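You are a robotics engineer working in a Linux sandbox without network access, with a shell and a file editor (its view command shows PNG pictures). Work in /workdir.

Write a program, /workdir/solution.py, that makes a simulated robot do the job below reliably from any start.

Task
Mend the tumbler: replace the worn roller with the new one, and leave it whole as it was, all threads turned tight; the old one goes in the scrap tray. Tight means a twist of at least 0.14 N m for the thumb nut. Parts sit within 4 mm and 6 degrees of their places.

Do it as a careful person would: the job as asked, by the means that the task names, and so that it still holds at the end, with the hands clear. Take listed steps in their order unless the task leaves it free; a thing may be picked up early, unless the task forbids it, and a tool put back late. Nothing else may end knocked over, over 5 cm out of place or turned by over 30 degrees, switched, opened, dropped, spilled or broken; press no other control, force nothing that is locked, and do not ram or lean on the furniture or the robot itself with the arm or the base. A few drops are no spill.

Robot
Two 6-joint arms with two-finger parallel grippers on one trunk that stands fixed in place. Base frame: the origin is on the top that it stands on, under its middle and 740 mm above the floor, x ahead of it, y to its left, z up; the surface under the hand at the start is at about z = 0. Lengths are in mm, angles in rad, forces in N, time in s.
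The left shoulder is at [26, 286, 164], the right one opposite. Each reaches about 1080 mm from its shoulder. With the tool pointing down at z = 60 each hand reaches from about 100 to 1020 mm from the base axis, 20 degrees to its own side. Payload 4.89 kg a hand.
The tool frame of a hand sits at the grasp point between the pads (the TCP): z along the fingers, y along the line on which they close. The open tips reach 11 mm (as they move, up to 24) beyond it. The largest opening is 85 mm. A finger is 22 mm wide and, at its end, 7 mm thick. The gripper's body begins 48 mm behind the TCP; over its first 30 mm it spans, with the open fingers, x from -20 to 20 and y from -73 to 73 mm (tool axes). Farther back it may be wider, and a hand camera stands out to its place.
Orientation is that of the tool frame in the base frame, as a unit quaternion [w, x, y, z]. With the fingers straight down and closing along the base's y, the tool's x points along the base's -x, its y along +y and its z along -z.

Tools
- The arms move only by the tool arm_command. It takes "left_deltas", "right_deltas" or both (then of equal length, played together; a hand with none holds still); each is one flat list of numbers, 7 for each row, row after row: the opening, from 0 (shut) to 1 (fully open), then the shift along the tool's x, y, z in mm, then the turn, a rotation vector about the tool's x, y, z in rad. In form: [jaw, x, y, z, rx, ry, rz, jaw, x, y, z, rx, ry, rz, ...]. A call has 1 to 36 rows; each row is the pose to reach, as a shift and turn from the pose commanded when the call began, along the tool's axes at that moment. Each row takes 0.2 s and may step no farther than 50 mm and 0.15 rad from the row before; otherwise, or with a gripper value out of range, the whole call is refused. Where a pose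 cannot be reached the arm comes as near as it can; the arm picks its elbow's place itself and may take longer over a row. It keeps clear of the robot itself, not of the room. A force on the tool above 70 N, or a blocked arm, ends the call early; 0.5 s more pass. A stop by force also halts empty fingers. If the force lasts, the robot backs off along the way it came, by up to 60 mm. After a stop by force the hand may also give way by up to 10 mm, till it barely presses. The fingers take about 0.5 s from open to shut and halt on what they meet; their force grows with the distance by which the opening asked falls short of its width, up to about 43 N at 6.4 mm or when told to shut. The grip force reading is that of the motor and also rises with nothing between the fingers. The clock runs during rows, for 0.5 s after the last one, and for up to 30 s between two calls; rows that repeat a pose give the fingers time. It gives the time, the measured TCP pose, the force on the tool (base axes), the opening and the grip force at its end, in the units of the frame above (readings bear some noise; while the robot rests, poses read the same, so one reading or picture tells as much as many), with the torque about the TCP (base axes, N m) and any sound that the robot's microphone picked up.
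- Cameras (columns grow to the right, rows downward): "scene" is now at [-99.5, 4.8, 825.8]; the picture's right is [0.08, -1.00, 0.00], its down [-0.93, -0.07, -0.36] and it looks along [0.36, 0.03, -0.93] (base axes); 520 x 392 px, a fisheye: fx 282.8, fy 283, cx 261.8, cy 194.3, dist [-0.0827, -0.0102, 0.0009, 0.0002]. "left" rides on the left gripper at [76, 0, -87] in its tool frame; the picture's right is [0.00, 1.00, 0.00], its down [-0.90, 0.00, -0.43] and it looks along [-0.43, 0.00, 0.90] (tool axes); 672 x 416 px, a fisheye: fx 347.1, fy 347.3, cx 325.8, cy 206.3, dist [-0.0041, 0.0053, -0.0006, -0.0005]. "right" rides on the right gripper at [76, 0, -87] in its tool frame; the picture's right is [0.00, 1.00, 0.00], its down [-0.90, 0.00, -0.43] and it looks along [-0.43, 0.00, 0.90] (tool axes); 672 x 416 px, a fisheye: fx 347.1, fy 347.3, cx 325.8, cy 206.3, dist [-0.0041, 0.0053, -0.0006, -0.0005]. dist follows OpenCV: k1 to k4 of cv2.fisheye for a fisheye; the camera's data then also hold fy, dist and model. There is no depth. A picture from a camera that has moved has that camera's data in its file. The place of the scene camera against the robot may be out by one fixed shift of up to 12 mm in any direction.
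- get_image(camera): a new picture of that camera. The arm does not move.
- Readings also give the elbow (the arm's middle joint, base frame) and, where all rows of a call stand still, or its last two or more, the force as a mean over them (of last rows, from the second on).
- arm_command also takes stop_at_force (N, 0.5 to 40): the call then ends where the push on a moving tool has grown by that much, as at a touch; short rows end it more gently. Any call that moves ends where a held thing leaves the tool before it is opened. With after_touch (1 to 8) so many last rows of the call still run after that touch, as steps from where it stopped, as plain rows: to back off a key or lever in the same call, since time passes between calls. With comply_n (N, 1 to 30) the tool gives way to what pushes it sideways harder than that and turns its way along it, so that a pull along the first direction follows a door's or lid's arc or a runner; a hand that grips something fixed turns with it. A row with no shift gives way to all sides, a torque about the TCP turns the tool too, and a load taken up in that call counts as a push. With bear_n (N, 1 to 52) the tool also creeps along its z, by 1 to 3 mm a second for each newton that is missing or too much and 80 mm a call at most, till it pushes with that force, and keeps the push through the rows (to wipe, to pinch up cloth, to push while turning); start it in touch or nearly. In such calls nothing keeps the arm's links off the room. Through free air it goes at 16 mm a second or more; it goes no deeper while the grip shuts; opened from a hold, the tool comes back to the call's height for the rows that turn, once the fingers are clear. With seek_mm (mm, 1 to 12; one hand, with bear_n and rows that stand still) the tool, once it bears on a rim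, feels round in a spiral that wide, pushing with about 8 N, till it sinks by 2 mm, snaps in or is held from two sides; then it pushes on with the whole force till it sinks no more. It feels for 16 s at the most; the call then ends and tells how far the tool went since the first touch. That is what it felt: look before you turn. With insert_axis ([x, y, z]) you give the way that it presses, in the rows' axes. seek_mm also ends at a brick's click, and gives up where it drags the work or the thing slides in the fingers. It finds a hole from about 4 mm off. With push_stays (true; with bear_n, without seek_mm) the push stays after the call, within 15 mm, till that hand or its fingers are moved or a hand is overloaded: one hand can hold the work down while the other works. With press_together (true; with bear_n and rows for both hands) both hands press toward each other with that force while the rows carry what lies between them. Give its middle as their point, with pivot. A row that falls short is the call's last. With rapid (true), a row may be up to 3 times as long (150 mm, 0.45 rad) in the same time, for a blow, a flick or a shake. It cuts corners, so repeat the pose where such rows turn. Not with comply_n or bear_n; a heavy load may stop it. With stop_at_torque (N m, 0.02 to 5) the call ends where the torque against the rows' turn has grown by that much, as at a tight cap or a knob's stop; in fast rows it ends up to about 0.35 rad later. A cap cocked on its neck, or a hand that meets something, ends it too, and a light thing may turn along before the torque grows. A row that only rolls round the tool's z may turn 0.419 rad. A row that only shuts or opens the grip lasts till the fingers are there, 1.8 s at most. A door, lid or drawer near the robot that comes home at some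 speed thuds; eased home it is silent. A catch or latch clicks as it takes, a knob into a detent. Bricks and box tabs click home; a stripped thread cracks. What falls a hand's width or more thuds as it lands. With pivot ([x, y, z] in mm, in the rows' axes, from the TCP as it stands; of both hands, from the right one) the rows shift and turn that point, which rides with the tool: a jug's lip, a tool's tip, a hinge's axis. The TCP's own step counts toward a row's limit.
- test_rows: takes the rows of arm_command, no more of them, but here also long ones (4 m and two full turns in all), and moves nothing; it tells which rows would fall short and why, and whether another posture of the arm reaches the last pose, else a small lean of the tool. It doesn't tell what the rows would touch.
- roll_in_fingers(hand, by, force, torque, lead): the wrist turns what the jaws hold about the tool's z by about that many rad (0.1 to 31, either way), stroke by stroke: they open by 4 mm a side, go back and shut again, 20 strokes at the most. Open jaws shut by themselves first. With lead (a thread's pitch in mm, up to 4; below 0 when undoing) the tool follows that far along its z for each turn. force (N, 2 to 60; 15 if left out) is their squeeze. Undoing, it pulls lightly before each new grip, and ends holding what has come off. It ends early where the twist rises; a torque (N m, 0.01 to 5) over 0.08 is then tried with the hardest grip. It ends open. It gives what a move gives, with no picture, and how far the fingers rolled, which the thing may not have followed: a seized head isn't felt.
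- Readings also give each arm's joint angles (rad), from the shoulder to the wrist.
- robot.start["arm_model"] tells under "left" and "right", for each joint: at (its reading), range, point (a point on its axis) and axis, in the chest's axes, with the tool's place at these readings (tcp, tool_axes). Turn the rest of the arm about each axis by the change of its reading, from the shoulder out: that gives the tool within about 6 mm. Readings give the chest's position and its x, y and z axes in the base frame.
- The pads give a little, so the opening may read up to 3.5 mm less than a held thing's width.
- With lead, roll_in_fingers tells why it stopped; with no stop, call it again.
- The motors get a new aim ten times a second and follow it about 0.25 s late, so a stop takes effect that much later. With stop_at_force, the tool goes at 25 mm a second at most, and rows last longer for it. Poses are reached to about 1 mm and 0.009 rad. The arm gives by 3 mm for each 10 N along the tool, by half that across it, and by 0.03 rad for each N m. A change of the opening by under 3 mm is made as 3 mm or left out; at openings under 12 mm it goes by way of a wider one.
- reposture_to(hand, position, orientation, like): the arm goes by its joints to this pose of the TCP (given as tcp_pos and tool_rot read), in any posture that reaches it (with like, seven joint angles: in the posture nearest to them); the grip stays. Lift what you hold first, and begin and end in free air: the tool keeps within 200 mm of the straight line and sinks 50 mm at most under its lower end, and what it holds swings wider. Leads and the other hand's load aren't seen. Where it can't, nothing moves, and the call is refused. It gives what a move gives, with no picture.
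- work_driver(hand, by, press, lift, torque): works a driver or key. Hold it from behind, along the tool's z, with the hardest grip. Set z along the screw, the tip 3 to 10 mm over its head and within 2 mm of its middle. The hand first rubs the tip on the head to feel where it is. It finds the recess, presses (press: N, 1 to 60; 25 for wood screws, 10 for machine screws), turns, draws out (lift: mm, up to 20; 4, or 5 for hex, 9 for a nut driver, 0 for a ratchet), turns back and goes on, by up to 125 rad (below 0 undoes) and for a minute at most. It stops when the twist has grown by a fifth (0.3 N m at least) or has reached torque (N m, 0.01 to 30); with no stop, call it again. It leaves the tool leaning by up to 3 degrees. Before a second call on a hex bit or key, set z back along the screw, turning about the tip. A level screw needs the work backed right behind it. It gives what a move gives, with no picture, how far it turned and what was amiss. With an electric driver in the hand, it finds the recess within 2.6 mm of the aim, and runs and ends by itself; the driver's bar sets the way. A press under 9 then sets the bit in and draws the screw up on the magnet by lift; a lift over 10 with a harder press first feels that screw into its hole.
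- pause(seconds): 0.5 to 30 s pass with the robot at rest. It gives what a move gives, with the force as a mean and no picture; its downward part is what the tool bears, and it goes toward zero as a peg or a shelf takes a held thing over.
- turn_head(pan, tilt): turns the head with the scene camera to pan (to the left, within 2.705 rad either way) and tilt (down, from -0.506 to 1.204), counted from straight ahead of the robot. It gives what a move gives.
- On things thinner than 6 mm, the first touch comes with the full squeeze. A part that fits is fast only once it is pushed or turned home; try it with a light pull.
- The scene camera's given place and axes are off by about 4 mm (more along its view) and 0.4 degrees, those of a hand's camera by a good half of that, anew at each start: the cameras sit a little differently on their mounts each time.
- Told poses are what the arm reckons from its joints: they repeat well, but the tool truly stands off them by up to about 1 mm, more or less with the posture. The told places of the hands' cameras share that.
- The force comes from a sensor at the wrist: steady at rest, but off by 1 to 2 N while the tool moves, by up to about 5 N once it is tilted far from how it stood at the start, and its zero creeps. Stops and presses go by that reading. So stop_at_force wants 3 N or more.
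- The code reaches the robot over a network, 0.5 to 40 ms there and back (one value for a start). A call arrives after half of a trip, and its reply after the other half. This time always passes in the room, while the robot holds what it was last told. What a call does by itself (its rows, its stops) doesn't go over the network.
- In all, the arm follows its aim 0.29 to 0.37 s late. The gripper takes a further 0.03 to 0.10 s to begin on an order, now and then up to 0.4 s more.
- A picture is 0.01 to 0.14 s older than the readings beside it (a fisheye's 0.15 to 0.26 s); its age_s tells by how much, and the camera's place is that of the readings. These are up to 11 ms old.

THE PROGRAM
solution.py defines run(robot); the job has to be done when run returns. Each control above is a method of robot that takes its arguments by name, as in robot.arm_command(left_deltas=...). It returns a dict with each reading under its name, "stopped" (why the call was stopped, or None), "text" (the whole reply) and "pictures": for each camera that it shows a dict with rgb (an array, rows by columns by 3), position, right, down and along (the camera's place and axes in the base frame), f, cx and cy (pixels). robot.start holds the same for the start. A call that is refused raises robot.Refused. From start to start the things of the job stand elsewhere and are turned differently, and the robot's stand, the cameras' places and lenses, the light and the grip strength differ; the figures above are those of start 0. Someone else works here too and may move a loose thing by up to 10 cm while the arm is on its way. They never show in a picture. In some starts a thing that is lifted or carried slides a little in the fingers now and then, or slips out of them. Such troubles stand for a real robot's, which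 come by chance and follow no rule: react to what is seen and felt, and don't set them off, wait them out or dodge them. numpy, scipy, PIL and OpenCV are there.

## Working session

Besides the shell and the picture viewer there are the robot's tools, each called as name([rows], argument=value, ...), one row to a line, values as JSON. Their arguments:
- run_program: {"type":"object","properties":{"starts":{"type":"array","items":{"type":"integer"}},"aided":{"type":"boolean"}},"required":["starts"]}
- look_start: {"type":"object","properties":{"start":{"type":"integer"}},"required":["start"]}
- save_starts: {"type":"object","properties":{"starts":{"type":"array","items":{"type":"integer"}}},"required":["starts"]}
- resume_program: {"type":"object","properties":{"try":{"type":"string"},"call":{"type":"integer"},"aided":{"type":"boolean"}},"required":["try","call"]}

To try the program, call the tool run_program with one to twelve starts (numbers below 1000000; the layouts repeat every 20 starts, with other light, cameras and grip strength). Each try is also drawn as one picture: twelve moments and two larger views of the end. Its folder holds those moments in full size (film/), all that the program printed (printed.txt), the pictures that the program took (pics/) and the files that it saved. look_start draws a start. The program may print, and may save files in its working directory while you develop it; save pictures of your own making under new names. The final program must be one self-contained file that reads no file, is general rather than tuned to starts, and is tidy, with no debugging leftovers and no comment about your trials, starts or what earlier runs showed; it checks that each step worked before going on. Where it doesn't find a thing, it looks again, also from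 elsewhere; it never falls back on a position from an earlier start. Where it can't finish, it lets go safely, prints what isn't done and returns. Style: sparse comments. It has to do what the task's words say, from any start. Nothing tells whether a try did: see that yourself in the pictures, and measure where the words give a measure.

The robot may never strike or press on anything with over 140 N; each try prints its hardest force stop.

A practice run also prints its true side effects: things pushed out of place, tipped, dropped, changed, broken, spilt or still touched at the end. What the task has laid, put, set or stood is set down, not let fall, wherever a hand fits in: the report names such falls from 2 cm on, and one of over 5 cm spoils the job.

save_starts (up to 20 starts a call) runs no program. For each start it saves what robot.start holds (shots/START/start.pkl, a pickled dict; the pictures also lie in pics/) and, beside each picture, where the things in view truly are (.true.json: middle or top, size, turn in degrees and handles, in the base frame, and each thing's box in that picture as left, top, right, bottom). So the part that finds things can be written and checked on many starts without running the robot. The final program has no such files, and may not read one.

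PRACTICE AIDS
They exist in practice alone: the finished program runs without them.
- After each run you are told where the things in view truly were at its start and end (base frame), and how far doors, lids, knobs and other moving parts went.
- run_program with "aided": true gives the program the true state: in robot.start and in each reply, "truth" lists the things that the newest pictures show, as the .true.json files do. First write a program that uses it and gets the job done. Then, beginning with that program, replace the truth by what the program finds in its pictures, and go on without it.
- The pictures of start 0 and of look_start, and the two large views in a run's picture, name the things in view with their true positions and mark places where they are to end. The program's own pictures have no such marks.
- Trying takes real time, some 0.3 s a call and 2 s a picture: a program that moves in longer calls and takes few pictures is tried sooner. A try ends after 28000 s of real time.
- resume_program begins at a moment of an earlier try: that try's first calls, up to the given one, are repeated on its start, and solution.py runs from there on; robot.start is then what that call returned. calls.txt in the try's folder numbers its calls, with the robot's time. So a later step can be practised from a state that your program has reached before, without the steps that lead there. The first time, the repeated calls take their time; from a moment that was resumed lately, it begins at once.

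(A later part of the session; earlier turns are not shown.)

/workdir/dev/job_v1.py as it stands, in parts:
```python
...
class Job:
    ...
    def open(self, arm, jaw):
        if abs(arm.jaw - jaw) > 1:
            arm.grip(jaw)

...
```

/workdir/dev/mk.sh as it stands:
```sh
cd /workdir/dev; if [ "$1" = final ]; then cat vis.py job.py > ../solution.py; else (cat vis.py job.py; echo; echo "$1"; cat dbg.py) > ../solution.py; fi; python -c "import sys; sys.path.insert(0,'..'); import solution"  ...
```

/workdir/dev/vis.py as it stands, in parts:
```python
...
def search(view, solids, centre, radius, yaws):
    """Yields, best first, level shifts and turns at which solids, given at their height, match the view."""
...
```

run_program(starts=[19,10,11,16,18,3,4,5,6,12], aided=true)

```text
start 19: the program ran to its end; ended at 1242 s after 335 calls; force stops 0; side effects: none; picture: runs/014_start19/film.png
truly, at the start (base frame, mm): rock tumbler base middle [225.0, -81.0, 51.0], turned -131.0 degrees; black idle roller middle [245.0, -92.0, 70.0], turned -131.0 degrees; new roller middle [116.0, 141.0, 12.0], turned -109.0 degrees; bearing keeper middle [269.0, -30.0, 83.0], turned -131.0 degrees; bearing keeper middle [188.0, -125.0, 83.0], turned -131.0 degrees; tumbler barrel middle [229.0, -78.0, 101.0], turned -131.0 degrees; thumb nut middle [269.0, -30.0, 97.0], turned -131.0 degrees; thumb nut middle [188.0, -125.0, 97.0], turned -131.0 degrees; worn roller middle [209.0, -67.0, 70.0], turned -131.0 degrees; scrap tray top [301.0, 165.0, 4.0], turned -90.0 degrees; leaflet middle [509.0, 24.0, 133.0], turned -88.0 degrees; purple amethyst sprig middle [388.0, -490.0, 36.0], turned -90.0 degrees; orange carnelian sprig middle [327.0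, -490.0, 36.0], turned -90.0 degrees; steel parts tray middle [251.0, -295.0, 7.0], turned -90.0 degrees; red garnet sprig middle [388.0, -550.0, 36.0], turned -90.0 degrees; leaflet middle [530.0, -600.0, 133.0], turned -90.0 degrees
truly, at the end (base frame, mm): rock tumbler base middle [224.0, -82.0, 51.0], turned -131.0 degrees; black idle roller middle [245.0, -93.0, 70.0], turned -131.0 degrees; new roller middle [208.0, -67.0, 70.0], turned -131.0 degrees; bearing keeper middle [268.0, -31.0, 83.0], turned -131.0 degrees; bearing keeper middle [188.0, -126.0, 83.0], turned -131.0 degrees; tumbler barrel middle [228.0, -78.0, 100.0], turned -131.0 degrees; thumb nut middle [268.0, -31.0, 97.0], turned 49.0 degrees; thumb nut middle [187.0, -125.0, 97.0], turned 50.0 degrees; worn roller middle [299.0, 169.0, 16.0], turned 90.0 degrees; scrap tray top [301.0, 165.0, 4.0], turned -90.0 degrees; purple amethyst sprig middle [388.0, -490.0, 36.0], turned -90.0 degrees; orange carnelian sprig middle [327.0, -490.0, 36.0], turned -90.0 degrees; red garnet sprig middle [388.0, -550.0, 36.0], turned -90.0 degrees; green aventurine sprig middle [327.0, -550.0, 36.0], turned -90.0 degrees; orange carnelian sprig middle [266.0, -490.0, 36.0], turned -90.0 degrees; leaflet middle [530.0, -600.0, 133.0], turned -90.0 degrees
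install new roller: it slipped out of the fingers; The tumbler is mended.

start 10: the program ran to its end; ended at 1200 s after 324 calls; force stops 0; side effects: none; picture: runs/014_start10/film.png
truly, at the start (base frame, mm): rock tumbler base middle [297.0, -63.0, 51.0], turned -124.0 degrees; black idle roller middle [318.0, -71.0, 70.0], turned -124.0 degrees; new roller middle [164.0, 118.0, 12.0], turned -88.0 degrees; bearing keeper middle [334.0, -7.0, 83.0], turned -124.0 degrees; bearing keeper middle [265.0, -110.0, 83.0], turned -124.0 degrees; tumbler barrel middle [299.0, -59.0, 101.0], turned -124.0 degrees; thumb nut middle [334.0, -7.0, 97.0], turned -124.0 degrees; thumb nut middle [265.0, -110.0, 97.0], turned -124.0 degrees; worn roller middle [279.0, -50.0, 70.0], turned -124.0 degrees; scrap tray top [351.0, 165.0, 4.0], turned -90.0 degrees; leaflet middle [536.0, 3.0, 133.0], turned -89.0 degrees; steel parts tray middle [301.0, -295.0, 7.0], turned -90.0 degrees; purple amethyst sprig middle [438.0, -490.0, 36.0], turned -90.0 degrees; scrap tray middle [351.0, 165.0, 14.0], turned -90.0 degrees; orange carnelian sprig middle [377.0, -490.0, 36.0], turned -90.0 degrees; orange carnelian sprig middle [316.0, -490.0, 36.0], turned -90.0 degrees
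truly, at the end (base frame, mm): rock tumbler base middle [295.0, -63.0, 51.0], turned -124.0 degrees; black idle roller middle [316.0, -72.0, 70.0], turned -124.0 degrees; new roller middle [277.0, -50.0, 70.0], turned -124.0 degrees; bearing keeper middle [333.0, -7.0, 83.0], turned -124.0 degrees; bearing keeper middle [262.0, -111.0, 83.0], turned -126.0 degrees; tumbler barrel middle [297.0, -60.0, 100.0], turned -124.0 degrees; thumb nut middle [333.0, -8.0, 97.0], turned 50.0 degrees; thumb nut middle [262.0, -110.0, 97.0], turned 50.0 degrees; worn roller middle [349.0, 170.0, 16.0], turned 90.0 degrees; scrap tray top [351.0, 165.0, 4.0], turned -90.0 degrees; purple amethyst sprig middle [438.0, -490.0, 36.0], turned -90.0 degrees; orange carnelian sprig middle [377.0, -490.0, 36.0], turned -90.0 degrees; orange carnelian sprig middle [316.0, -490.0, 36.0], turned -90.0 degrees; red garnet sprig middle [438.0, -550.0, 36.0], turned -90.0 degrees; green aventurine sprig middle [377.0, -550.0, 36.0], turned -90.0 degrees; yellow citrine sprig middle [316.0, -550.0, 36.0], turned -90.0 degrees
The tumbler is mended.

start 11: the program ran to its end; ended at 1235 s after 329 calls; force stops 0; side effects: none; picture: runs/014_start11/film.png
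truly, at the start (base frame, mm): rock tumbler base middle [197.0, -89.0, 51.0], turned -78.0 degrees; black idle roller middle [217.0, -80.0, 70.0], turned -78.0 degrees; new roller middle [161.0, 156.0, 12.0], turned 79.0 degrees; bearing keeper middle [183.0, -23.0, 83.0], turned -78.0 degrees; bearing keeper middle [208.0, -145.0, 83.0], turned -78.0 degrees; tumbler barrel middle [196.0, -84.0, 101.0], turned -78.0 degrees; thumb nut middle [208.0, -145.0, 97.0], turned -78.0 degrees; worn roller middle [175.0, -93.0, 70.0], turned -78.0 degrees; scrap tray top [351.0, 165.0, 4.0], turned -90.0 degrees; leaflet middle [532.0, -54.0, 133.0], turned -86.0 degrees; scrap tray middle [351.0, 165.0, 14.0], turned -90.0 degrees; purple amethyst sprig middle [438.0, -490.0, 36.0], turned -90.0 degrees; orange carnelian sprig middle [377.0, -490.0, 36.0], turned -90.0 degrees; steel parts tray middle [301.0, -295.0, 7.0], turned -90.0 degrees; red garnet sprig middle [438.0, -550.0, 36.0], turned -90.0 degrees; leaflet middle [580.0, -600.0, 133.0], turned -90.0 degrees
truly, at the end (base frame, mm): rock tumbler base middle [194.0, -91.0, 51.0], turned -79.0 degrees; black idle roller middle [215.0, -82.0, 70.0], turned -79.0 degrees; new roller middle [172.0, -96.0, 70.0], turned -79.0 degrees; bearing keeper middle [180.0, -25.0, 83.0], turned -79.0 degrees; bearing keeper middle [205.0, -148.0, 83.0], turned -78.0 degrees; tumbler barrel middle [193.0, -87.0, 100.0], turned -79.0 degrees; thumb nut middle [181.0, -26.0, 97.0], turned 73.0 degrees; thumb nut middle [205.0, -147.0, 97.0], turned -101.0 degrees; worn roller middle [351.0, 166.0, 16.0], turned 90.0 degrees; scrap tray top [351.0, 165.0, 4.0], turned -90.0 degrees; purple amethyst sprig middle [438.0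, -490.0, 36.0], turned -90.0 degrees; orange carnelian sprig middle [377.0, -490.0, 36.0], turned -90.0 degrees; orange carnelian sprig middle [316.0, -490.0, 36.0], turned -90.0 degrees; red garnet sprig middle [438.0, -550.0, 36.0], turned -90.0 degrees; green aventurine sprig middle [377.0, -550.0, 36.0], turned -90.0 degrees; yellow citrine sprig middle [316.0, -550.0, 36.0], turned -90.0 degrees
install new roller: the fingers met something; The tumbler is mended.

start 16: the program ran to its end; ended at 1269 s after 324 calls; force stops 0; side effects: none; picture: runs/014_start16/film.png
truly, at the start (base frame, mm): rock tumbler base middle [279.0, -58.0, 51.0], turned -86.0 degrees; black idle roller middle [301.0, -52.0, 70.0], turned -86.0 degrees; new roller middle [188.0, 163.0, 12.0], turned 52.0 degrees; bearing keeper middle [274.0, 9.0, 83.0], turned -85.0 degrees; bearing keeper middle [284.0, -116.0, 83.0], turned -86.0 degrees; tumbler barrel middle [279.0, -53.0, 101.0], turned -86.0 degrees; thumb nut middle [274.0, 8.0, 97.0], turned -86.0 degrees; thumb nut middle [284.0, -115.0, 97.0], turned -86.0 degrees; worn roller middle [258.0, -60.0, 70.0], turned -86.0 degrees; scrap tray top [401.0, 165.0, 4.0], turned -90.0 degrees; steel parts tray middle [351.0, -295.0, 7.0], turned -90.0 degrees; leaflet middle [585.0, 58.0, 133.0], turned -98.0 degrees; purple amethyst sprig middle [488.0, -490.0, 36.0], turned -90.0 degrees; orange carnelian sprig middle [427.0, -490.0, 36.0], turned -90.0 degrees; orange carnelian sprig middle [366.0, -490.0, 36.0], turned -90.0 degrees; red garnet sprig middle [488.0, -550.0, 36.0], turned -90.0 degrees
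truly, at the end (base frame, mm): rock tumbler base middle [276.0, -59.0, 51.0], turned -86.0 degrees; black idle roller middle [298.0, -54.0, 70.0], turned -86.0 degrees; new roller middle [254.0, -61.0, 70.0], turned -86.0 degrees; bearing keeper middle [272.0, 7.0, 83.0], turned -86.0 degrees; bearing keeper middle [280.0, -117.0, 83.0], turned -86.0 degrees; tumbler barrel middle [276.0, -54.0, 100.0], turned -86.0 degrees; thumb nut middle [280.0, -116.0, 97.0], turned -100.0 degrees; worn roller middle [400.0, 167.0, 16.0], turned 90.0 degrees; scrap tray top [401.0, 165.0, 4.0], turned -90.0 degrees; orange carnelian sprig middle [427.0, -490.0, 36.0], turned -90.0 degrees; orange carnelian sprig middle [366.0, -490.0, 36.0], turned -90.0 degrees; purple amethyst sprig middle [488.0, -490.0, 36.0], turned -90.0 degrees; green aventurine sprig middle [305.0, -490.0, 36.0], turned -90.0 degrees; green aventurine sprig middle [427.0, -550.0, 36.0], turned -90.0 degrees; yellow citrine sprig middle [366.0, -550.0, 36.0], turned -90.0 degrees; red garnet sprig middle [488.0, -550.0, 36.0], turned -90.0 degrees
The tumbler is mended.

start 18: the program ran to its end; ended at 1211 s after 319 calls; force stops 0; side effects: none; picture: runs/014_start18/film.png
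truly, at the start (base frame, mm): rock tumbler base middle [389.0, -57.0, 51.0], turned -82.0 degrees; black idle roller middle [410.0, -49.0, 70.0], turned -82.0 degrees; new roller middle [211.0, 156.0, 12.0], turned 69.0 degrees; bearing keeper middle [379.0, 10.0, 83.0], turned -82.0 degrees; bearing keeper middle [397.0, -114.0, 83.0], turned -82.0 degrees; tumbler barrel middle [388.0, -52.0, 101.0], turned -82.0 degrees; thumb nut middle [379.0, 9.0, 97.0], turned -82.0 degrees; thumb nut middle [397.0, -113.0, 97.0], turned -82.0 degrees; worn roller middle [367.0, -60.0, 70.0], turned -82.0 degrees; scrap tray top [401.0, 165.0, 4.0], turned -90.0 degrees; leaflet middle [593.0, -93.0, 133.0], turned -90.0 degrees; steel parts tray middle [351.0, -295.0, 7.0], turned -90.0 degrees; purple amethyst sprig middle [488.0, -490.0, 36.0], turned -90.0 degrees; orange carnelian sprig middle [427.0, -490.0, 36.0], turned -90.0 degrees; orange carnelian sprig middle [366.0, -490.0, 36.0], turned -90.0 degrees; scrap tray middle [401.0, 165.0, 14.0], turned -90.0 degrees
truly, at the end (base frame, mm): rock tumbler base middle [385.0, -58.0, 51.0], turned -82.0 degrees; black idle roller middle [407.0, -51.0, 70.0], turned -82.0 degrees; new roller middle [363.0, -61.0, 70.0], turned -82.0 degrees; bearing keeper middle [376.0, 8.0, 83.0], turned -83.0 degrees; bearing keeper middle [393.0, -115.0, 83.0], turned -83.0 degrees; tumbler barrel middle [385.0, -52.0, 100.0], turned -82.0 degrees; thumb nut middle [376.0, 8.0, 97.0], turned -108.0 degrees; thumb nut middle [393.0, -114.0, 97.0], turned -108.0 degrees; worn roller middle [400.0, 168.0, 16.0], turned 90.0 degrees; scrap tray top [401.0, 165.0, 4.0], turned -90.0 degrees; orange carnelian sprig middle [427.0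, -490.0, 36.0], turned -90.0 degrees; orange carnelian sprig middle [366.0, -490.0, 36.0], turned -90.0 degrees; purple amethyst sprig middle [488.0, -490.0, 36.0], turned -90.0 degrees; green aventurine sprig middle [305.0, -490.0, 36.0], turned -90.0 degrees; green aventurine sprig middle [427.0, -550.0, 36.0], turned -90.0 degrees; yellow citrine sprig middle [366.0, -550.0, 36.0], turned -90.0 degrees
The tumbler is mended.

start 3: the program ran to its end; ended at 1179 s after 332 calls; force stops 0; side effects: none; picture: runs/014_start3/film.png
truly, at the start (base frame, mm): rock tumbler base middle [278.0, -74.0, 51.0], turned -98.0 degrees; black idle roller middle [301.0, -73.0, 70.0], turned -98.0 degrees; new roller middle [78.0, 143.0, 12.0], turned 85.0 degrees; bearing keeper middle [287.0, -8.0, 83.0], turned -98.0 degrees; bearing keeper middle [271.0, -131.0, 83.0], turned -98.0 degrees; tumbler barrel middle [279.0, -69.0, 101.0], turned -98.0 degrees; thumb nut middle [287.0, -8.0, 97.0], turned -98.0 degrees; thumb nut middle [271.0, -131.0, 97.0], turned -98.0 degrees; worn roller middle [257.0, -71.0, 70.0], turned -98.0 degrees; scrap tray top [401.0, 165.0, 4.0], turned -90.0 degrees; leaflet middle [581.0, -61.0, 133.0], turned -87.0 degrees; scrap tray middle [401.0, 165.0, 14.0], turned -90.0 degrees; steel parts tray middle [351.0, -295.0, 7.0], turned -90.0 degrees; purple amethyst sprig middle [488.0, -490.0, 36.0], turned -90.0 degrees; orange carnelian sprig middle [427.0, -490.0, 36.0], turned -90.0 degrees
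truly, at the end (base frame, mm): rock tumbler base middle [276.0, -75.0, 51.0], turned -98.0 degrees; black idle roller middle [299.0, -73.0, 70.0], turned -98.0 degrees; new roller middle [254.0, -71.0, 70.0], turned -98.0 degrees; bearing keeper middle [285.0, -8.0, 83.0], turned -98.0 degrees; bearing keeper middle [268.0, -132.0, 83.0], turned -98.0 degrees; tumbler barrel middle [277.0, -70.0, 100.0], turned -98.0 degrees; thumb nut middle [286.0, -9.0, 97.0], turned 79.0 degrees; thumb nut middle [268.0, -131.0, 97.0], turned 79.0 degrees; worn roller middle [400.0, 169.0, 16.0], turned 90.0 degrees; scrap tray top [401.0, 165.0, 4.0], turned -90.0 degrees; orange carnelian sprig middle [427.0, -490.0, 36.0], turned -90.0 degrees; orange carnelian sprig middle [366.0, -490.0, 36.0], turned -90.0 degrees; purple amethyst sprig middle [488.0, -490.0, 36.0], turned -90.0 degrees; green aventurine sprig middle [305.0, -490.0, 36.0], turned -90.0 degrees; green aventurine sprig middle [427.0, -550.0, 36.0], turned -90.0 degrees; yellow citrine sprig middle [366.0, -550.0, 36.0], turned -90.0 degrees
install thumb nut: it is not between the fingers; The tumbler is mended.

start 4: the program ran to its end; ended at 1184 s after 318 calls; force stops 0; side effects: none; picture: runs/014_start4/film.png
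truly, at the start (base frame, mm): rock tumbler base middle [359.0, -83.0, 51.0], turned -94.0 degrees; black idle roller middle [381.0, -80.0, 70.0], turned -94.0 degrees; new roller middle [176.0, 83.0, 12.0], turned -5.0 degrees; bearing keeper middle [364.0, -16.0, 83.0], turned -94.0 degrees; bearing keeper middle [355.0, -141.0, 83.0], turned -94.0 degrees; tumbler barrel middle [359.0, -78.0, 101.0], turned -94.0 degrees; thumb nut middle [364.0, -17.0, 97.0], turned -94.0 degrees; thumb nut middle [355.0, -140.0, 97.0], turned -94.0 degrees; worn roller middle [337.0, -82.0, 70.0], turned -94.0 degrees; scrap tray top [401.0, 165.0, 4.0], turned -90.0 degrees; leaflet middle [585.0, -95.0, 133.0], turned -88.0 degrees; scrap tray middle [401.0, 165.0, 14.0], turned -90.0 degrees; purple amethyst sprig middle [488.0, -490.0, 36.0], turned -90.0 degrees; leaflet middle [630.0, -600.0, 133.0], turned -90.0 degrees; orange carnelian sprig middle [427.0, -490.0, 36.0], turned -90.0 degrees; red garnet sprig middle [488.0, -550.0, 36.0], turned -90.0 degrees
truly, at the end (base frame, mm): rock tumbler base middle [356.0, -84.0, 51.0], turned -95.0 degrees; black idle roller middle [379.0, -81.0, 70.0], turned -95.0 degrees; new roller middle [334.0, -82.0, 70.0], turned -95.0 degrees; bearing keeper middle [362.0, -17.0, 83.0], turned -95.0 degrees; bearing keeper middle [351.0, -141.0, 83.0], turned -95.0 degrees; tumbler barrel middle [357.0, -79.0, 100.0], turned -95.0 degrees; thumb nut middle [352.0, -141.0, 97.0], turned -103.0 degrees; worn roller middle [401.0, 169.0, 16.0], turned 91.0 degrees; scrap tray top [401.0, 165.0, 4.0], turned -90.0 degrees; orange carnelian sprig middle [427.0, -490.0, 36.0], turned -90.0 degrees; orange carnelian sprig middle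 [366.0, -490.0, 36.0], turned -90.0 degrees; purple amethyst sprig middle [488.0, -490.0, 36.0], turned -90.0 degrees; green aventurine sprig middle [305.0, -490.0, 36.0], turned -90.0 degrees; green aventurine sprig middle [427.0, -550.0, 36.0], turned -90.0 degrees; yellow citrine sprig middle [366.0, -550.0, 36.0], turned -90.0 degrees; red garnet sprig middle [488.0, -550.0, 36.0], turned -90.0 degrees
The tumbler is mended.

start 5: the program ran to its end; ended at 1220 s after 319 calls; force stops 0; side effects: none; picture: runs/014_start5/film.png
truly, at the start (base frame, mm): rock tumbler base middle [264.0, -80.0, 51.0], turned -82.0 degrees; black idle roller middle [286.0, -73.0, 70.0], turned -82.0 degrees; new roller middle [379.0, -80.0, 12.0], turned 95.0 degrees; bearing keeper middle [256.0, -14.0, 83.0], turned -82.0 degrees; bearing keeper middle [272.0, -137.0, 83.0], turned -82.0 degrees; tumbler barrel middle [264.0, -75.0, 101.0], turned -82.0 degrees; thumb nut middle [256.0, -14.0, 97.0], turned -82.0 degrees; thumb nut middle [272.0, -137.0, 97.0], turned -82.0 degrees; worn roller middle [243.0, -83.0, 70.0], turned -82.0 degrees; scrap tray top [401.0, 165.0, 4.0], turned -90.0 degrees; scrap tray middle [401.0, 165.0, 14.0], turned -90.0 degrees; purple amethyst sprig middle [488.0, -490.0, 36.0], turned -90.0 degrees; orange carnelian sprig middle [427.0, -490.0, 36.0], turned -90.0 degrees; leaflet middle [593.0, -108.0, 133.0], turned -87.0 degrees; red garnet sprig middle [488.0, -550.0, 36.0], turned -90.0 degrees; orange carnelian sprig middle [366.0, -490.0, 36.0], turned -90.0 degrees
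truly, at the end (base frame, mm): rock tumbler base middle [261.0, -81.0, 51.0], turned -83.0 degrees; black idle roller middle [283.0, -73.0, 70.0], turned -83.0 degrees; new roller middle [239.0, -83.0, 70.0], turned -83.0 degrees; bearing keeper middle [253.0, -14.0, 83.0], turned -82.0 degrees; bearing keeper middle [269.0, -137.0, 83.0], turned -83.0 degrees; tumbler barrel middle [261.0, -75.0, 100.0], turned -83.0 degrees; thumb nut middle [253.0, -14.0, 97.0], turned 80.0 degrees; thumb nut middle [268.0, -138.0, 97.0], turned -101.0 degrees; worn roller middle [400.0, 168.0, 16.0], turned 90.0 degrees; scrap tray top [401.0, 165.0, 4.0], turned -90.0 degrees; orange carnelian sprig middle [427.0, -490.0, 36.0], turned -90.0 degrees; orange carnelian sprig middle [366.0, -490.0, 36.0], turned -90.0 degrees; purple amethyst sprig middle [488.0, -490.0, 36.0], turned -90.0 degrees; green aventurine sprig middle [305.0, -490.0, 36.0], turned -90.0 degrees; green aventurine sprig middle [427.0, -550.0, 36.0], turned -90.0 degrees; yellow citrine sprig middle [366.0, -550.0, 36.0], turned -90.0 degrees
The tumbler is mended.

start 6: the program ran to its end; ended at 1220 s after 320 calls; force stops 0; side effects: none; picture: runs/014_start6/film.png
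truly, at the start (base frame, mm): rock tumbler base middle [415.0, -70.0, 51.0], turned -101.0 degrees; black idle roller middle [438.0, -69.0, 70.0], turned -101.0 degrees; new roller middle [205.0, 118.0, 12.0], turned -102.0 degrees; bearing keeper middle [428.0, -4.0, 83.0], turned -101.0 degrees; bearing keeper middle [404.0, -126.0, 83.0], turned -101.0 degrees; tumbler barrel middle [416.0, -65.0, 101.0], turned -101.0 degrees; thumb nut middle [428.0, -4.0, 97.0], turned -101.0 degrees; thumb nut middle [404.0, -126.0, 97.0], turned -101.0 degrees; worn roller middle [394.0, -65.0, 70.0], turned -101.0 degrees; scrap tray top [401.0, 165.0, 4.0], turned -90.0 degrees; leaflet middle [602.0, -81.0, 133.0], turned -91.0 degrees; purple amethyst sprig middle [488.0, -490.0, 36.0], turned -90.0 degrees; scrap tray middle [401.0, 165.0, 14.0], turned -90.0 degrees; orange carnelian sprig middle [427.0, -490.0, 36.0], turned -90.0 degrees; steel parts tray middle [351.0, -295.0, 7.0], turned -90.0 degrees; red garnet sprig middle [488.0, -550.0, 36.0], turned -90.0 degrees
truly, at the end (base frame, mm): rock tumbler base middle [413.0, -70.0, 51.0], turned -102.0 degrees; black idle roller middle [436.0, -70.0, 70.0], turned -102.0 degrees; new roller middle [391.0, -66.0, 70.0], turned -102.0 degrees; bearing keeper middle [426.0, -5.0, 83.0], turned -101.0 degrees; bearing keeper middle [401.0, -126.0, 83.0], turned -101.0 degrees; tumbler barrel middle [414.0, -65.0, 100.0], turned -102.0 degrees; thumb nut middle [427.0, -4.0, 97.0], turned 20.0 degrees; thumb nut middle [401.0, -126.0, 97.0], turned 79.0 degrees; worn roller middle [400.0, 169.0, 16.0], turned 90.0 degrees; scrap tray top [401.0, 165.0, 4.0], turned -90.0 degrees; orange carnelian sprig middle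 [427.0, -490.0, 36.0], turned -90.0 degrees; orange carnelian sprig middle [366.0, -490.0, 36.0], turned -90.0 degrees; purple amethyst sprig middle [488.0, -490.0, 36.0], turned -90.0 degrees; green aventurine sprig middle [305.0, -490.0, 36.0], turned -90.0 degrees; green aventurine sprig middle [427.0, -550.0, 36.0], turned -90.0 degrees; yellow citrine sprig middle [366.0, -550.0, 36.0], turned -90.0 degrees
The tumbler is mended.

start 12: the program ran to its end; ended at 1213 s after 321 calls; force stops 0; side effects: none; picture: runs/014_start12/film.png
truly, at the start (base frame, mm): rock tumbler base middle [140.0, -16.0, 51.0], turned -78.0 degrees; black idle roller middle [160.0, -7.0, 70.0], turned -78.0 degrees; new roller middle [220.0, 191.0, 16.0], turned -22.0 degrees; bearing keeper middle [126.0, 49.0, 83.0], turned -78.0 degrees; bearing keeper middle [152.0, -72.0, 83.0], turned -78.0 degrees; tumbler barrel middle [139.0, -11.0, 101.0], turned -78.0 degrees; thumb nut middle [152.0, -72.0, 97.0], turned -78.0 degrees; worn roller middle [118.0, -21.0, 70.0], turned -78.0 degrees; scrap tray top [368.0, -14.0, 4.0], turned 82.0 degrees; leaflet middle [542.0, -21.0, 133.0], turned -91.0 degrees; scrap tray middle [368.0, -14.0, 14.0], turned 82.0 degrees; steel parts tray middle [301.0, -295.0, 7.0], turned -90.0 degrees; purple amethyst sprig middle [438.0, -490.0, 36.0], turned -90.0 degrees; orange carnelian sprig middle [377.0, -490.0, 36.0], turned -90.0 degrees
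truly, at the end (base frame, mm): rock tumbler base middle [138.0, -18.0, 51.0], turned -79.0 degrees; black idle roller middle [159.0, -9.0, 70.0], turned -79.0 degrees; new roller middle [116.0, -22.0, 70.0], turned -79.0 degrees; bearing keeper middle [125.0, 48.0, 83.0], turned -79.0 degrees; bearing keeper middle [149.0, -74.0, 83.0], turned -79.0 degrees; tumbler barrel middle [137.0, -12.0, 100.0], turned -79.0 degrees; thumb nut middle [149.0, -74.0, 97.0], turned 80.0 degrees; worn roller middle [367.0, -12.0, 16.0], turned 81.0 degrees; scrap tray top [368.0, -14.0, 4.0], turned 82.0 degrees; purple amethyst sprig middle [438.0, -490.0, 36.0], turned -90.0 degrees; orange carnelian sprig middle [377.0, -490.0, 36.0], turned -90.0 degrees; orange carnelian sprig middle [316.0, -490.0, 36.0], turned -90.0 degrees; red garnet sprig middle [438.0, -550.0, 36.0], turned -90.0 degrees; green aventurine sprig middle [377.0, -550.0, 36.0], turned -90.0 degrees; yellow citrine sprig middle [316.0, -550.0, 36.0], turned -90.0 degrees; green aventurine sprig middle [255.0, -490.0, 36.0], turned -90.0 degrees
The tumbler is mended.
```

```bash
cd /workdir/runs; grep -n -B14 -A22 "slipped out" 014_start19/out.txt | cut -c1-190; echo ------; grep -n -B8 -A12 "met something" 014_start11/out.txt | cut -c1-190; echo -----;  grep -n -B6 -A10 "not between" 014_start3/out.txt | cut -c1-190; ls -la 014_start3
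```

```text
63-  616 #25 sight keeper True q [0.9, 0.89] [ 240.2 -240.4   12. ] err [ 0.2 -0.4 -0. ] 0 tilt 0/0
64-616 == remove worn roller
65-  623 #26 sight tumbler True q [0.55] [227.7 -78.2  -0.3] err [-0.5 -0.  -0.3] 0 tilt 0/0
66-  623 #26 sight worn roller True q [0.56] [ -0.3 -22.2  69.7] err [-0.2 -0.3 -0.6] 0 tilt 0/0
67-  #26 around worn roller left [] yaw 0.86 [ 0.   3.1  0.  20. ] err [-0.2 -0.3 -0.6] 0 tilt 0/0
68-  took [ 0.5  0.  14.4] gap 19.6
69-  639 #27 sight scrap tray True q [0.68] [300.8 164.5  -0.2] err [-0.2 -0.5 -0.2] -0 tilt 0/0
70-   649 l [299.5 163.8  32.4] f [ 0.2  0.  -1.4] gap 19.6 | row 13 (left): the force on the tool changed 
71-  release at [299.5 164.4  18. ]
72-  653 #28 sight worn roller True q [0.63] [299.5 164.   16. ] err [0.5 0.  0.3] -0 tilt 3/2
73-653 == install new roller
74-  656 #29 sight new roller True q [0.68] [117.1 145.8  11.9] err [-0.5  0.1  0.2] -0 tilt 3/2
75-  #30 around new roller left [0.6] yaw 1.24 [ 0.   3.1  0.  20. ] err [-0.6 -0.1  0.3] -0 tilt 3/2
76-   670 l [117.3 145.3  47.1] f [-0.2  0.6 -0.7] gap 0.0 | row 8 (left): the held thing left the tool;  
77:install new roller: it slipped out of the fingers
78-670 == locate new roller
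79-  674 #31 sight new roller True q [0.63, 0.11, 0.52, 0.09] [119.2 146.4  12.6] err [-0.4 -0.4  0.9] -0 tilt 3/11
80-674 == install new roller
81-  678 #32 sight new roller True q [0.66] [119.2 146.6  11.9] err [-0.4 -0.1  0.2] -0 tilt 3/11
82-  #33 around new roller left [0.6] yaw 1.25 [ 0.   3.1  0.  20. ] err [-0.5 -0.4  0.2] -0 tilt 3/11
83-  took [-0.4  0.  14.8] gap 19.6
84-  696 #34 sight tumbler True q [0.6] [227.9 -77.7  -0.1] err [-0.3  0.5 -0.1] 0 tilt 0/0
85-  hold new roller [0.65] [-0.7  0.4 13.9] pitch -1.8 err [-0.7 -0.   0.4] 0 tilt 1/11
86-   704 l [210.3 -64.8  84.6] f [ 0.1  0.3 -0.2] gap 19.6 | row 19 (left): the force on the tool changed 
87-  bear  [-0.3 -0.5  0.7 -0.   0.2]
88-  release at [  0.2 -22.   70.6]
89-  710 #35 sight tumbler True q [0.61] [228.1 -77.8  -0.5] err [-0.2  0.4 -0.5] 0 tilt 0/0
90-  710 #35 sight new roller True q [0.7] [  0.1 -21.9  70.7] err [-0.8 -0.3  0.3] 0 tilt 1/22
91-710 == install keeper
92-  717 #36 sight keeper True q [0.91, 0.9] [ 259.6 -271.    12. ] err [-0.4  0.  -0. ] -0 tilt 0/0
93-   727 r [ 259.2 -270.7   37.9] f [-0.1 -0.7  0.3] gap 28.0 | row 5 (right): the force on the tool changed 
94-  #37 around keeper right [0.86, 0.82] yaw 0.12 [ 0.   0.   0.  16.3] err [-0.5  0.  -0. ] -0 tilt 0/0
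95-  took [-0.2 -0.  26.9] gap 16.0
96-  736 #38 sight tumbler True q [0.69] [228.  -78.4  -0.6] err [-0.2 -0.2 -0.6] 0 tilt 0/0
97-  hold keeper [0.79] [-0.4  0.  27.4] pitch -0.2 err [ 0.4  0.2 -0.5] 0 tilt 0/0
98-   745 r [ 187.3 -125.2  109.9] f [-0.8 -0.6  0.3] gap 16.0 | row 25 (right): the force on the tool change 
99-  bear  [ 0.3  0.2  0.  -0.2  0.1]
------
68-  took [-0.3  0.  15. ] gap 19.1
69-  638 #27 sight scrap tray True q [0.71] [350.9 164.7  -0.1] err [-0.1 -0.3 -0.1] 0 tilt 0/0
70-   649 l [350.4 164.1  31.3] f [-0.2 -0.3  1.5] gap 19.1 | row 16 (left): the force on the tool changed 
71-  release at [350.4 164.6  16.3]
72-  653 #28 sight worn roller True q [0.54] [350.7 162.3  13.6] err [-0.3  1.3 -2.1] 0 tilt 4/2
73-653 == install new roller
74-  655 #29 sight new roller True q [0.56] [160.1 151.7  12.6] err [0.1 0.6 0.7] 0 tilt 1/2
75-   661 l [160.5 151.1  48. ] f [0.1 1.  2.1] gap 31.4 | row 21 (left): the force on the tool changed 
76:install new roller: the fingers met something
77-661 == install new roller
78-  665 #30 sight new roller True q [0.59] [159.9 151.8  13. ] err [-0.2  0.7  1.1] 0 tilt 0/2
79-  #31 around new roller left [0.48] yaw 1.38 [-28.   0.   0.  20.] err [0.1 2.3 1. ] 0 tilt 2/2
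80-  took [-28.2   0.   15. ] gap 19.5
81-  683 #32 sight tumbler True q [0.6] [194.8 -84.9   0.4] err [0.8 0.2 0.4] 1 tilt 0/0
82-  hold new roller [0.28] [-28.2   0.   15. ] pitch 1.8 err [-0.1 -1.3  3.7] -0 tilt 0/3
83-   690 l [167.1 -62.   93.1] f [1.  0.2 0.9] gap 19.5 | row 14 (left): the force on the tool changed 
84-  bear  [-0.4  0.2  5.4 -0.  -1. ]
85-   699 l [166.4 -60.4  87.3] f [ 1.5 -2.2 -2.4] gap 19.5 | row 3 (left): it sank and bears again, or is ['the left tool went since the first touch: [-0.6, 1.4, -4.3]']
86-  bear seek [-1.2  1.8  1.  -0.  -2. ]
87-  release at [ -1.1 -22.7  73.5]
88-  704 #33 sight tumbler True q [0.6] [194.3 -85.   -0.1] err [ 0.3  0.1 -0.1] 0 tilt 0/0
-----
124-   881 r [ 268.3 -131.9  117. ] f [-0.7 -0.1 -0.6] gap 32.4 |  ['fingers rolled: 15.708', 'strokes: 6']
125-   927 r [ 268.  -131.6  115.6] f [-0.1 -0.3 -0.3] gap 32.4 | the twist at the wrist rose to the torque asked for ['fingers rolled: 5.009', 'strokes: 6']
126-  928 #46 sight tumbler True q [0.6] [276.6 -70.6   0. ] err [-0.1 -0.5  0. ] -0 tilt 0/0
127-  928 #46 sight thumb nut True q [0.7] [61.9 -0.1 97.1] err [-0.2  0.1  0.1] 0 tilt 0/0
128-928 == install thumb nut
129-  931 #47 sight thumb nut True q [0.8, 0.8] [ 423.4 -265.9   10. ] err [-0.6  0.1 -0. ] 0 tilt 0/0
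130:install thumb nut: it is not between the fingers
131-938 == locate thumb nut
132-  941 #49 sight thumb nut True q [0.08, 0.08, '..', 16, 0.85] [ 325.7 -271.8   10. ] err [-1.3  0.2  0. ] 0 tilt 0/0
133-941 == install thumb nut
134-  945 #50 sight thumb nut True q [0.72, 0.71] [ 325.8 -272.1   10. ] err [-1.2 -0.1 -0. ] 0 tilt 0/0
135-  #51 around thumb nut right [0.8, 0.73] yaw 0.00 [ 0.   0.   0.  20.9] err [-0.5  0.   0. ] 0 tilt 0/0
136-  took [ 0.3 -0.  19.8] gap 21.6
137-  962 #52 sight tumbler True q [0.68] [277.1 -70.1  -0.2] err [ 0.4 -0.1 -0.2] -0 tilt 0/0
138-  hold thumb nut [0.69] [ 0.9 -0.1 20.9] pitch 0.8 err [-0.3 -0.7  0.9] 0 tilt 1/0
139-   968 r [287.1  -8.8 124.1] f [-0.4 -0.5  1.3] gap 21.1 | row 10 (right): the force on the tool change 
140-  bear  [-0.1 -0.3 -0.5 -0.  -0.3]
total 4912
drwxr-xr-x  4 agent agent    4096 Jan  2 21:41 .
drwxr-xr-x 50 agent agent    4096 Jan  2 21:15 ..
-rw-r--r--  1 agent agent    7650 Jan  1  1970 calls.txt
drwxr-xr-x  2 agent agent    4096 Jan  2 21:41 film
-rw-r--r--  1 agent agent 1476987 Jan  1  1970 film.png
-rw-r--r--  1 agent agent 3443537 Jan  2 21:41 log.pkl
-rw-r--r--  1 agent agent   12293 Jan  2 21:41 out.txt
drwxr-xr-x  2 agent agent    4096 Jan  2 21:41 pics
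-rw-r--r--  1 agent agent      73 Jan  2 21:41 printed.txt
-rw-r--r--  1 agent agent   57850 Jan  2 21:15 solution.py
```

View /workdir/runs/014_start19/film.png

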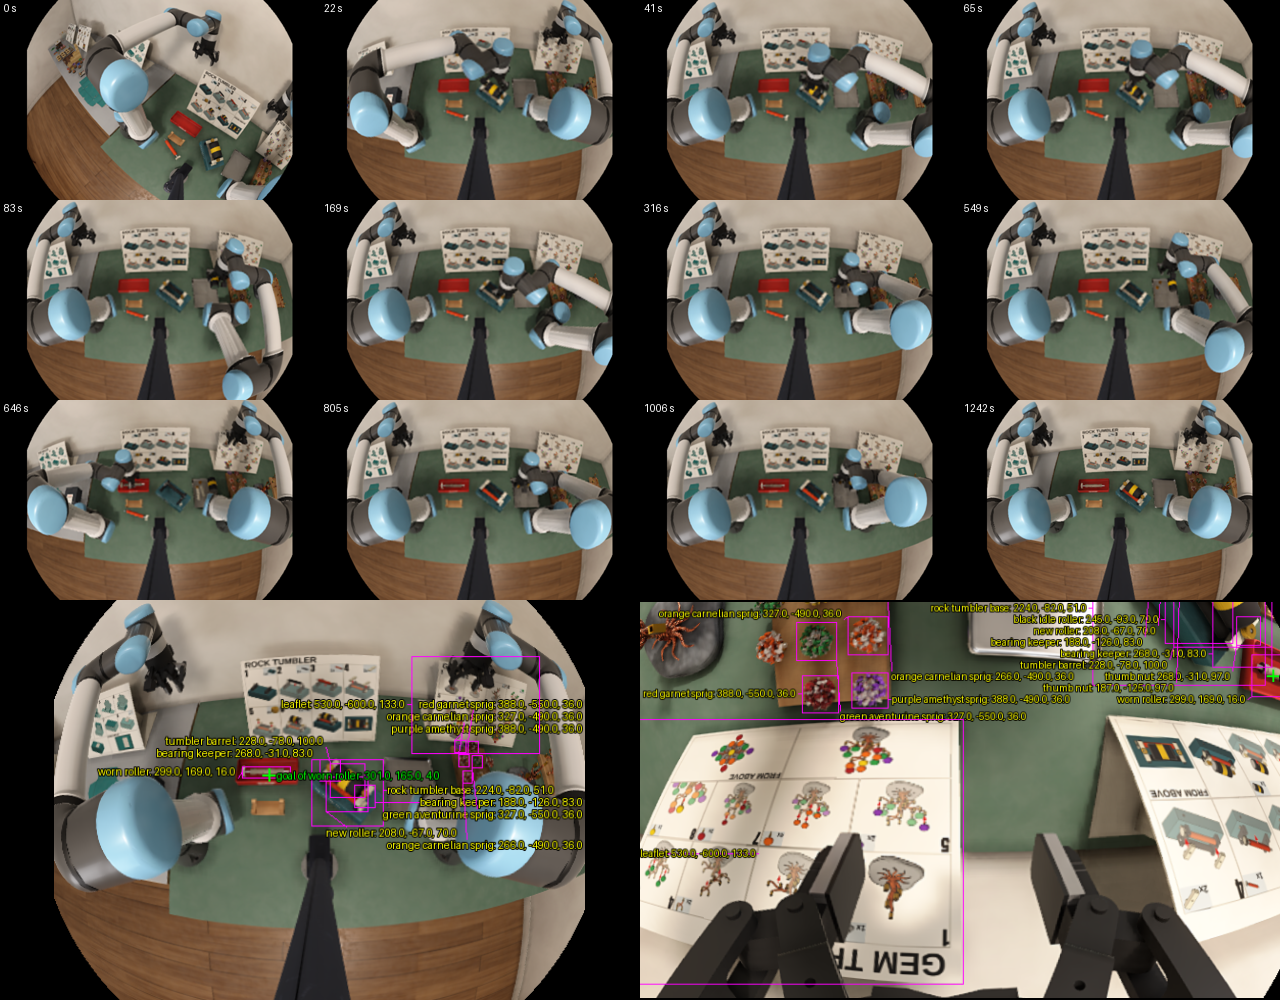

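```bash
cd /workdir/runs; for d in 014_*; do grep -h -A1 "force on the tool change" $d/out.txt | grep -B1 "around" | grep -v "^--" | cut -c1-120 | sed "s/^/$d /"; done | head -40; echo; grep -h "bear" 014_*/out.txt | wc -l; grep -h "bear seek" 014_*/out.txt | cut -c1-60 | head -40; echo; grep -h "hold" 014_*/out.txt | awk '{print $2,$3,$4}' | sed 's/\[[-0-9. ]*$//' | sort | uniq -c | sort -k2 | awk '{printf "%s; ", $0}' | tr -s ' '
```

```text
014_start19    727 r [ 259.2 -270.7   37.9] f [-0.1 -0.7  0.3] gap 28.0 | row 5 (right): the force on the tool changed 
014_start19   #37 around keeper right [0.86, 0.82] yaw 0.12 [ 0.   0.   0.  16.3] err [-0.5  0.  -0. ] -0 tilt 0/0

82
  bear seek [ 0.2 -0.9  0.6  1.9  1. ]
  bear seek [-1.2  1.8  1.  -0.  -2. ]
  bear seek [-0.9  0.1  0.9  0.7  0.2]
  bear seek [-0.1 -0.3 -0.5  0.4 -0.2]
  bear seek [-0.2 -0.1  0.4  1.3  0.3]
  bear seek [-0.2 -0.4 -0.6  0.1  0.5]
  bear seek [-0.3  1.  -0.2  2.2  0.2]
  bear seek [ 0.5 -0.8  0.3 -0.3  0. ]
  bear seek [-0.3 -1.2  0.1  0.9  0.1]
  bear seek [-1.2 -0.6  0.7  0.5  0.1]
  bear seek [-1.1 -0.7  0.6  0.2 -0.1]

 1 keeper [0.65] ; 1 keeper [0.71] ; 2 keeper [0.72] ; 3 keeper [0.73] ; 1 keeper [0.74] ; 1 keeper [0.78] ; 2 keeper [0.79] ; 1 keeper [0.81] ; 1 keeper [0.82] ; 3 keeper [0.83] ; 2 keeper [0.84] ; 1 keeper [0.88] ; 1 keeper [0.8] ; 1 new roller [0.28]; 1 new roller [0.51]; 1 new roller [0.52]; 1 new roller [0.53]; 1 new roller [0.55]; 1 new roller [0.59]; 1 new roller [0.5]; 1 new roller [0.65]; 1 new roller [0.67]; 1 new roller [0.6]; 1 thumb nut [0.52]; 1 thumb nut [0.63]; 1 thumb nut [0.64]; 4 thumb nut [0.68]; 2 thumb nut [0.69]; 1 thumb nut [0.71]; 2 thumb nut [0.72]; 4 thumb nut [0.75]; 1 thumb nut [0.79]; 3 thumb nut [0.7]; 
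```

```bash
cd /workdir/runs; python - <<'E'
import re,glob,collections,numpy as np
D=collections.defaultdict(list)
for f in glob.glob('014_*/out.txt'):
    tag=''
    for l in open(f):
        if '==' in l: tag=l.split('==')[1].split()[0]
        m=re.search(r'sight ([a-z ]+) (True|False) q \[(.*?)\]',l)
        if m:
            q=[float(x) for x in m[3].split(',') if x.strip() and '..' not in x and float(x)<1.5]
            D[(m[1],tag)].append(max(q) if m[2]=='True' and q else 0)
for k in sorted(D): print(k,len(D[k]),np.percentile(D[k],[0,10,50,100]).round(2))
E
grep -h "False" 014_*/out.txt | cut -c1-150 | head; grep -h "fingers rolled" 014_start10/out.txt | cut -c1-200
```

```text
('barrel', 'install') 20 [0.64 0.68 0.7  0.74]
('barrel', 'remove') 20 [0.65 0.68 0.71 0.78]
('keeper', 'install') 40 [0.64 0.72 0.86 0.91]
('keeper', 'remove') 40 [0.68 0.73 0.86 0.92]
('new roller', 'install') 22 [0.56 0.6  0.66 0.74]
('new roller', 'locate') 11 [0.63 0.65 0.69 0.77]
('parts tray', 'locate') 10 [0.63 0.64 0.74 0.82]
('parts tray', 'remove') 50 [0.46 0.51 0.6  0.77]
('scrap tray', 'locate') 10 [0.64 0.67 0.71 0.77]
('scrap tray', 'remove') 10 [0.63 0.68 0.72 0.73]
('thumb nut', 'install') 41 [0.64 0.68 0.73 0.85]
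('thumb nut', 'locate') 1 [0.85 0.85 0.85 0.85]
('thumb nut', 'remove') 40 [0.67 0.69 0.76 0.82]
('thumb nut', 'tighten') 40 [0.61 0.64 0.69 0.78]
('tumbler', 'calibrate') 20 [0.35 0.53 0.59 0.69]
('tumbler', 'install') 120 [0.38 0.53 0.6  0.72]
('tumbler', 'remove') 60 [0.5  0.55 0.6  0.7 ]
('tumbler', 'tighten') 40 [0.52 0.55 0.61 0.73]
('worn roller', 'remove') 20 [0.51 0.52 0.56 0.63]
   178 r [ 264.6 -110.4  120. ] f [ 0.1  0.1 -0.2] gap 32.5 |  ['fingers rolled: -15.9', 'strokes: 7']
   241 r [ 264.5 -110.2  121.5] f [ 1.1  0.3 -0.2] gap 32.5 |  ['fingers rolled: -12.566', 'strokes: 5']
   288 r [ 264.8 -110.   128. ] f [ 0.5 -0.4 -0.1] gap 21.1 | it has come off its thread and is still held ['fingers rolled: -9.425', 'strokes: 4']
   397 r [333.4  -7.1 118.5] f [0.5 0.9 0.4] gap 32.5 |  ['fingers rolled: -16.074', 'strokes: 7']
   459 r [333.8  -7.3 120.6] f [ 0.2  0.3 -0.3] gap 32.5 |  ['fingers rolled: -12.566', 'strokes: 5']
   505 r [333.3  -7.3 127. ] f [ 0.2 -0.1 -0.6] gap 21.1 | it has come off its thread and is still held ['fingers rolled: -9.25', 'strokes: 4']
   854 r [ 263.7 -110.3  118.7] f [ 0.4  0.9 -0.6] gap 32.5 |  ['fingers rolled: 17.628', 'strokes: 7']
   916 r [ 263.6 -110.5  115.4] f [ 0.4  0.4 -0.4] gap 32.5 |  ['fingers rolled: 15.708', 'strokes: 6']
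   951 r [ 262.5 -110.7  115.3] f [1.  0.5 0.2] gap 32.5 | the twist at the wrist rose to the torque asked for ['fingers rolled: 4.416', 'strokes: 4']
   1056 r [332.3  -8.4 120.9] f [0.7 1.2 0.4] gap 32.5 |  ['fingers rolled: 17.628', 'strokes: 7']
   1120 r [332.4  -8.3 117.3] f [0.2 1.  0.1] gap 32.5 |  ['fingers rolled: 15.708', 'strokes: 6']
   1156 r [332.5  -7.9 116.6] f [ 0.4  1.6 -0.3] gap 32.5 | the twist at the wrist rose to the torque asked for ['fingers rolled: 4.485', 'strokes: 4']
```

```bash
cd /workdir/dev; sh mk.sh "DROP_RATE=0.25; DROP_MAX=3; SEED='a'"
```

```text
1191 ../solution.py
```

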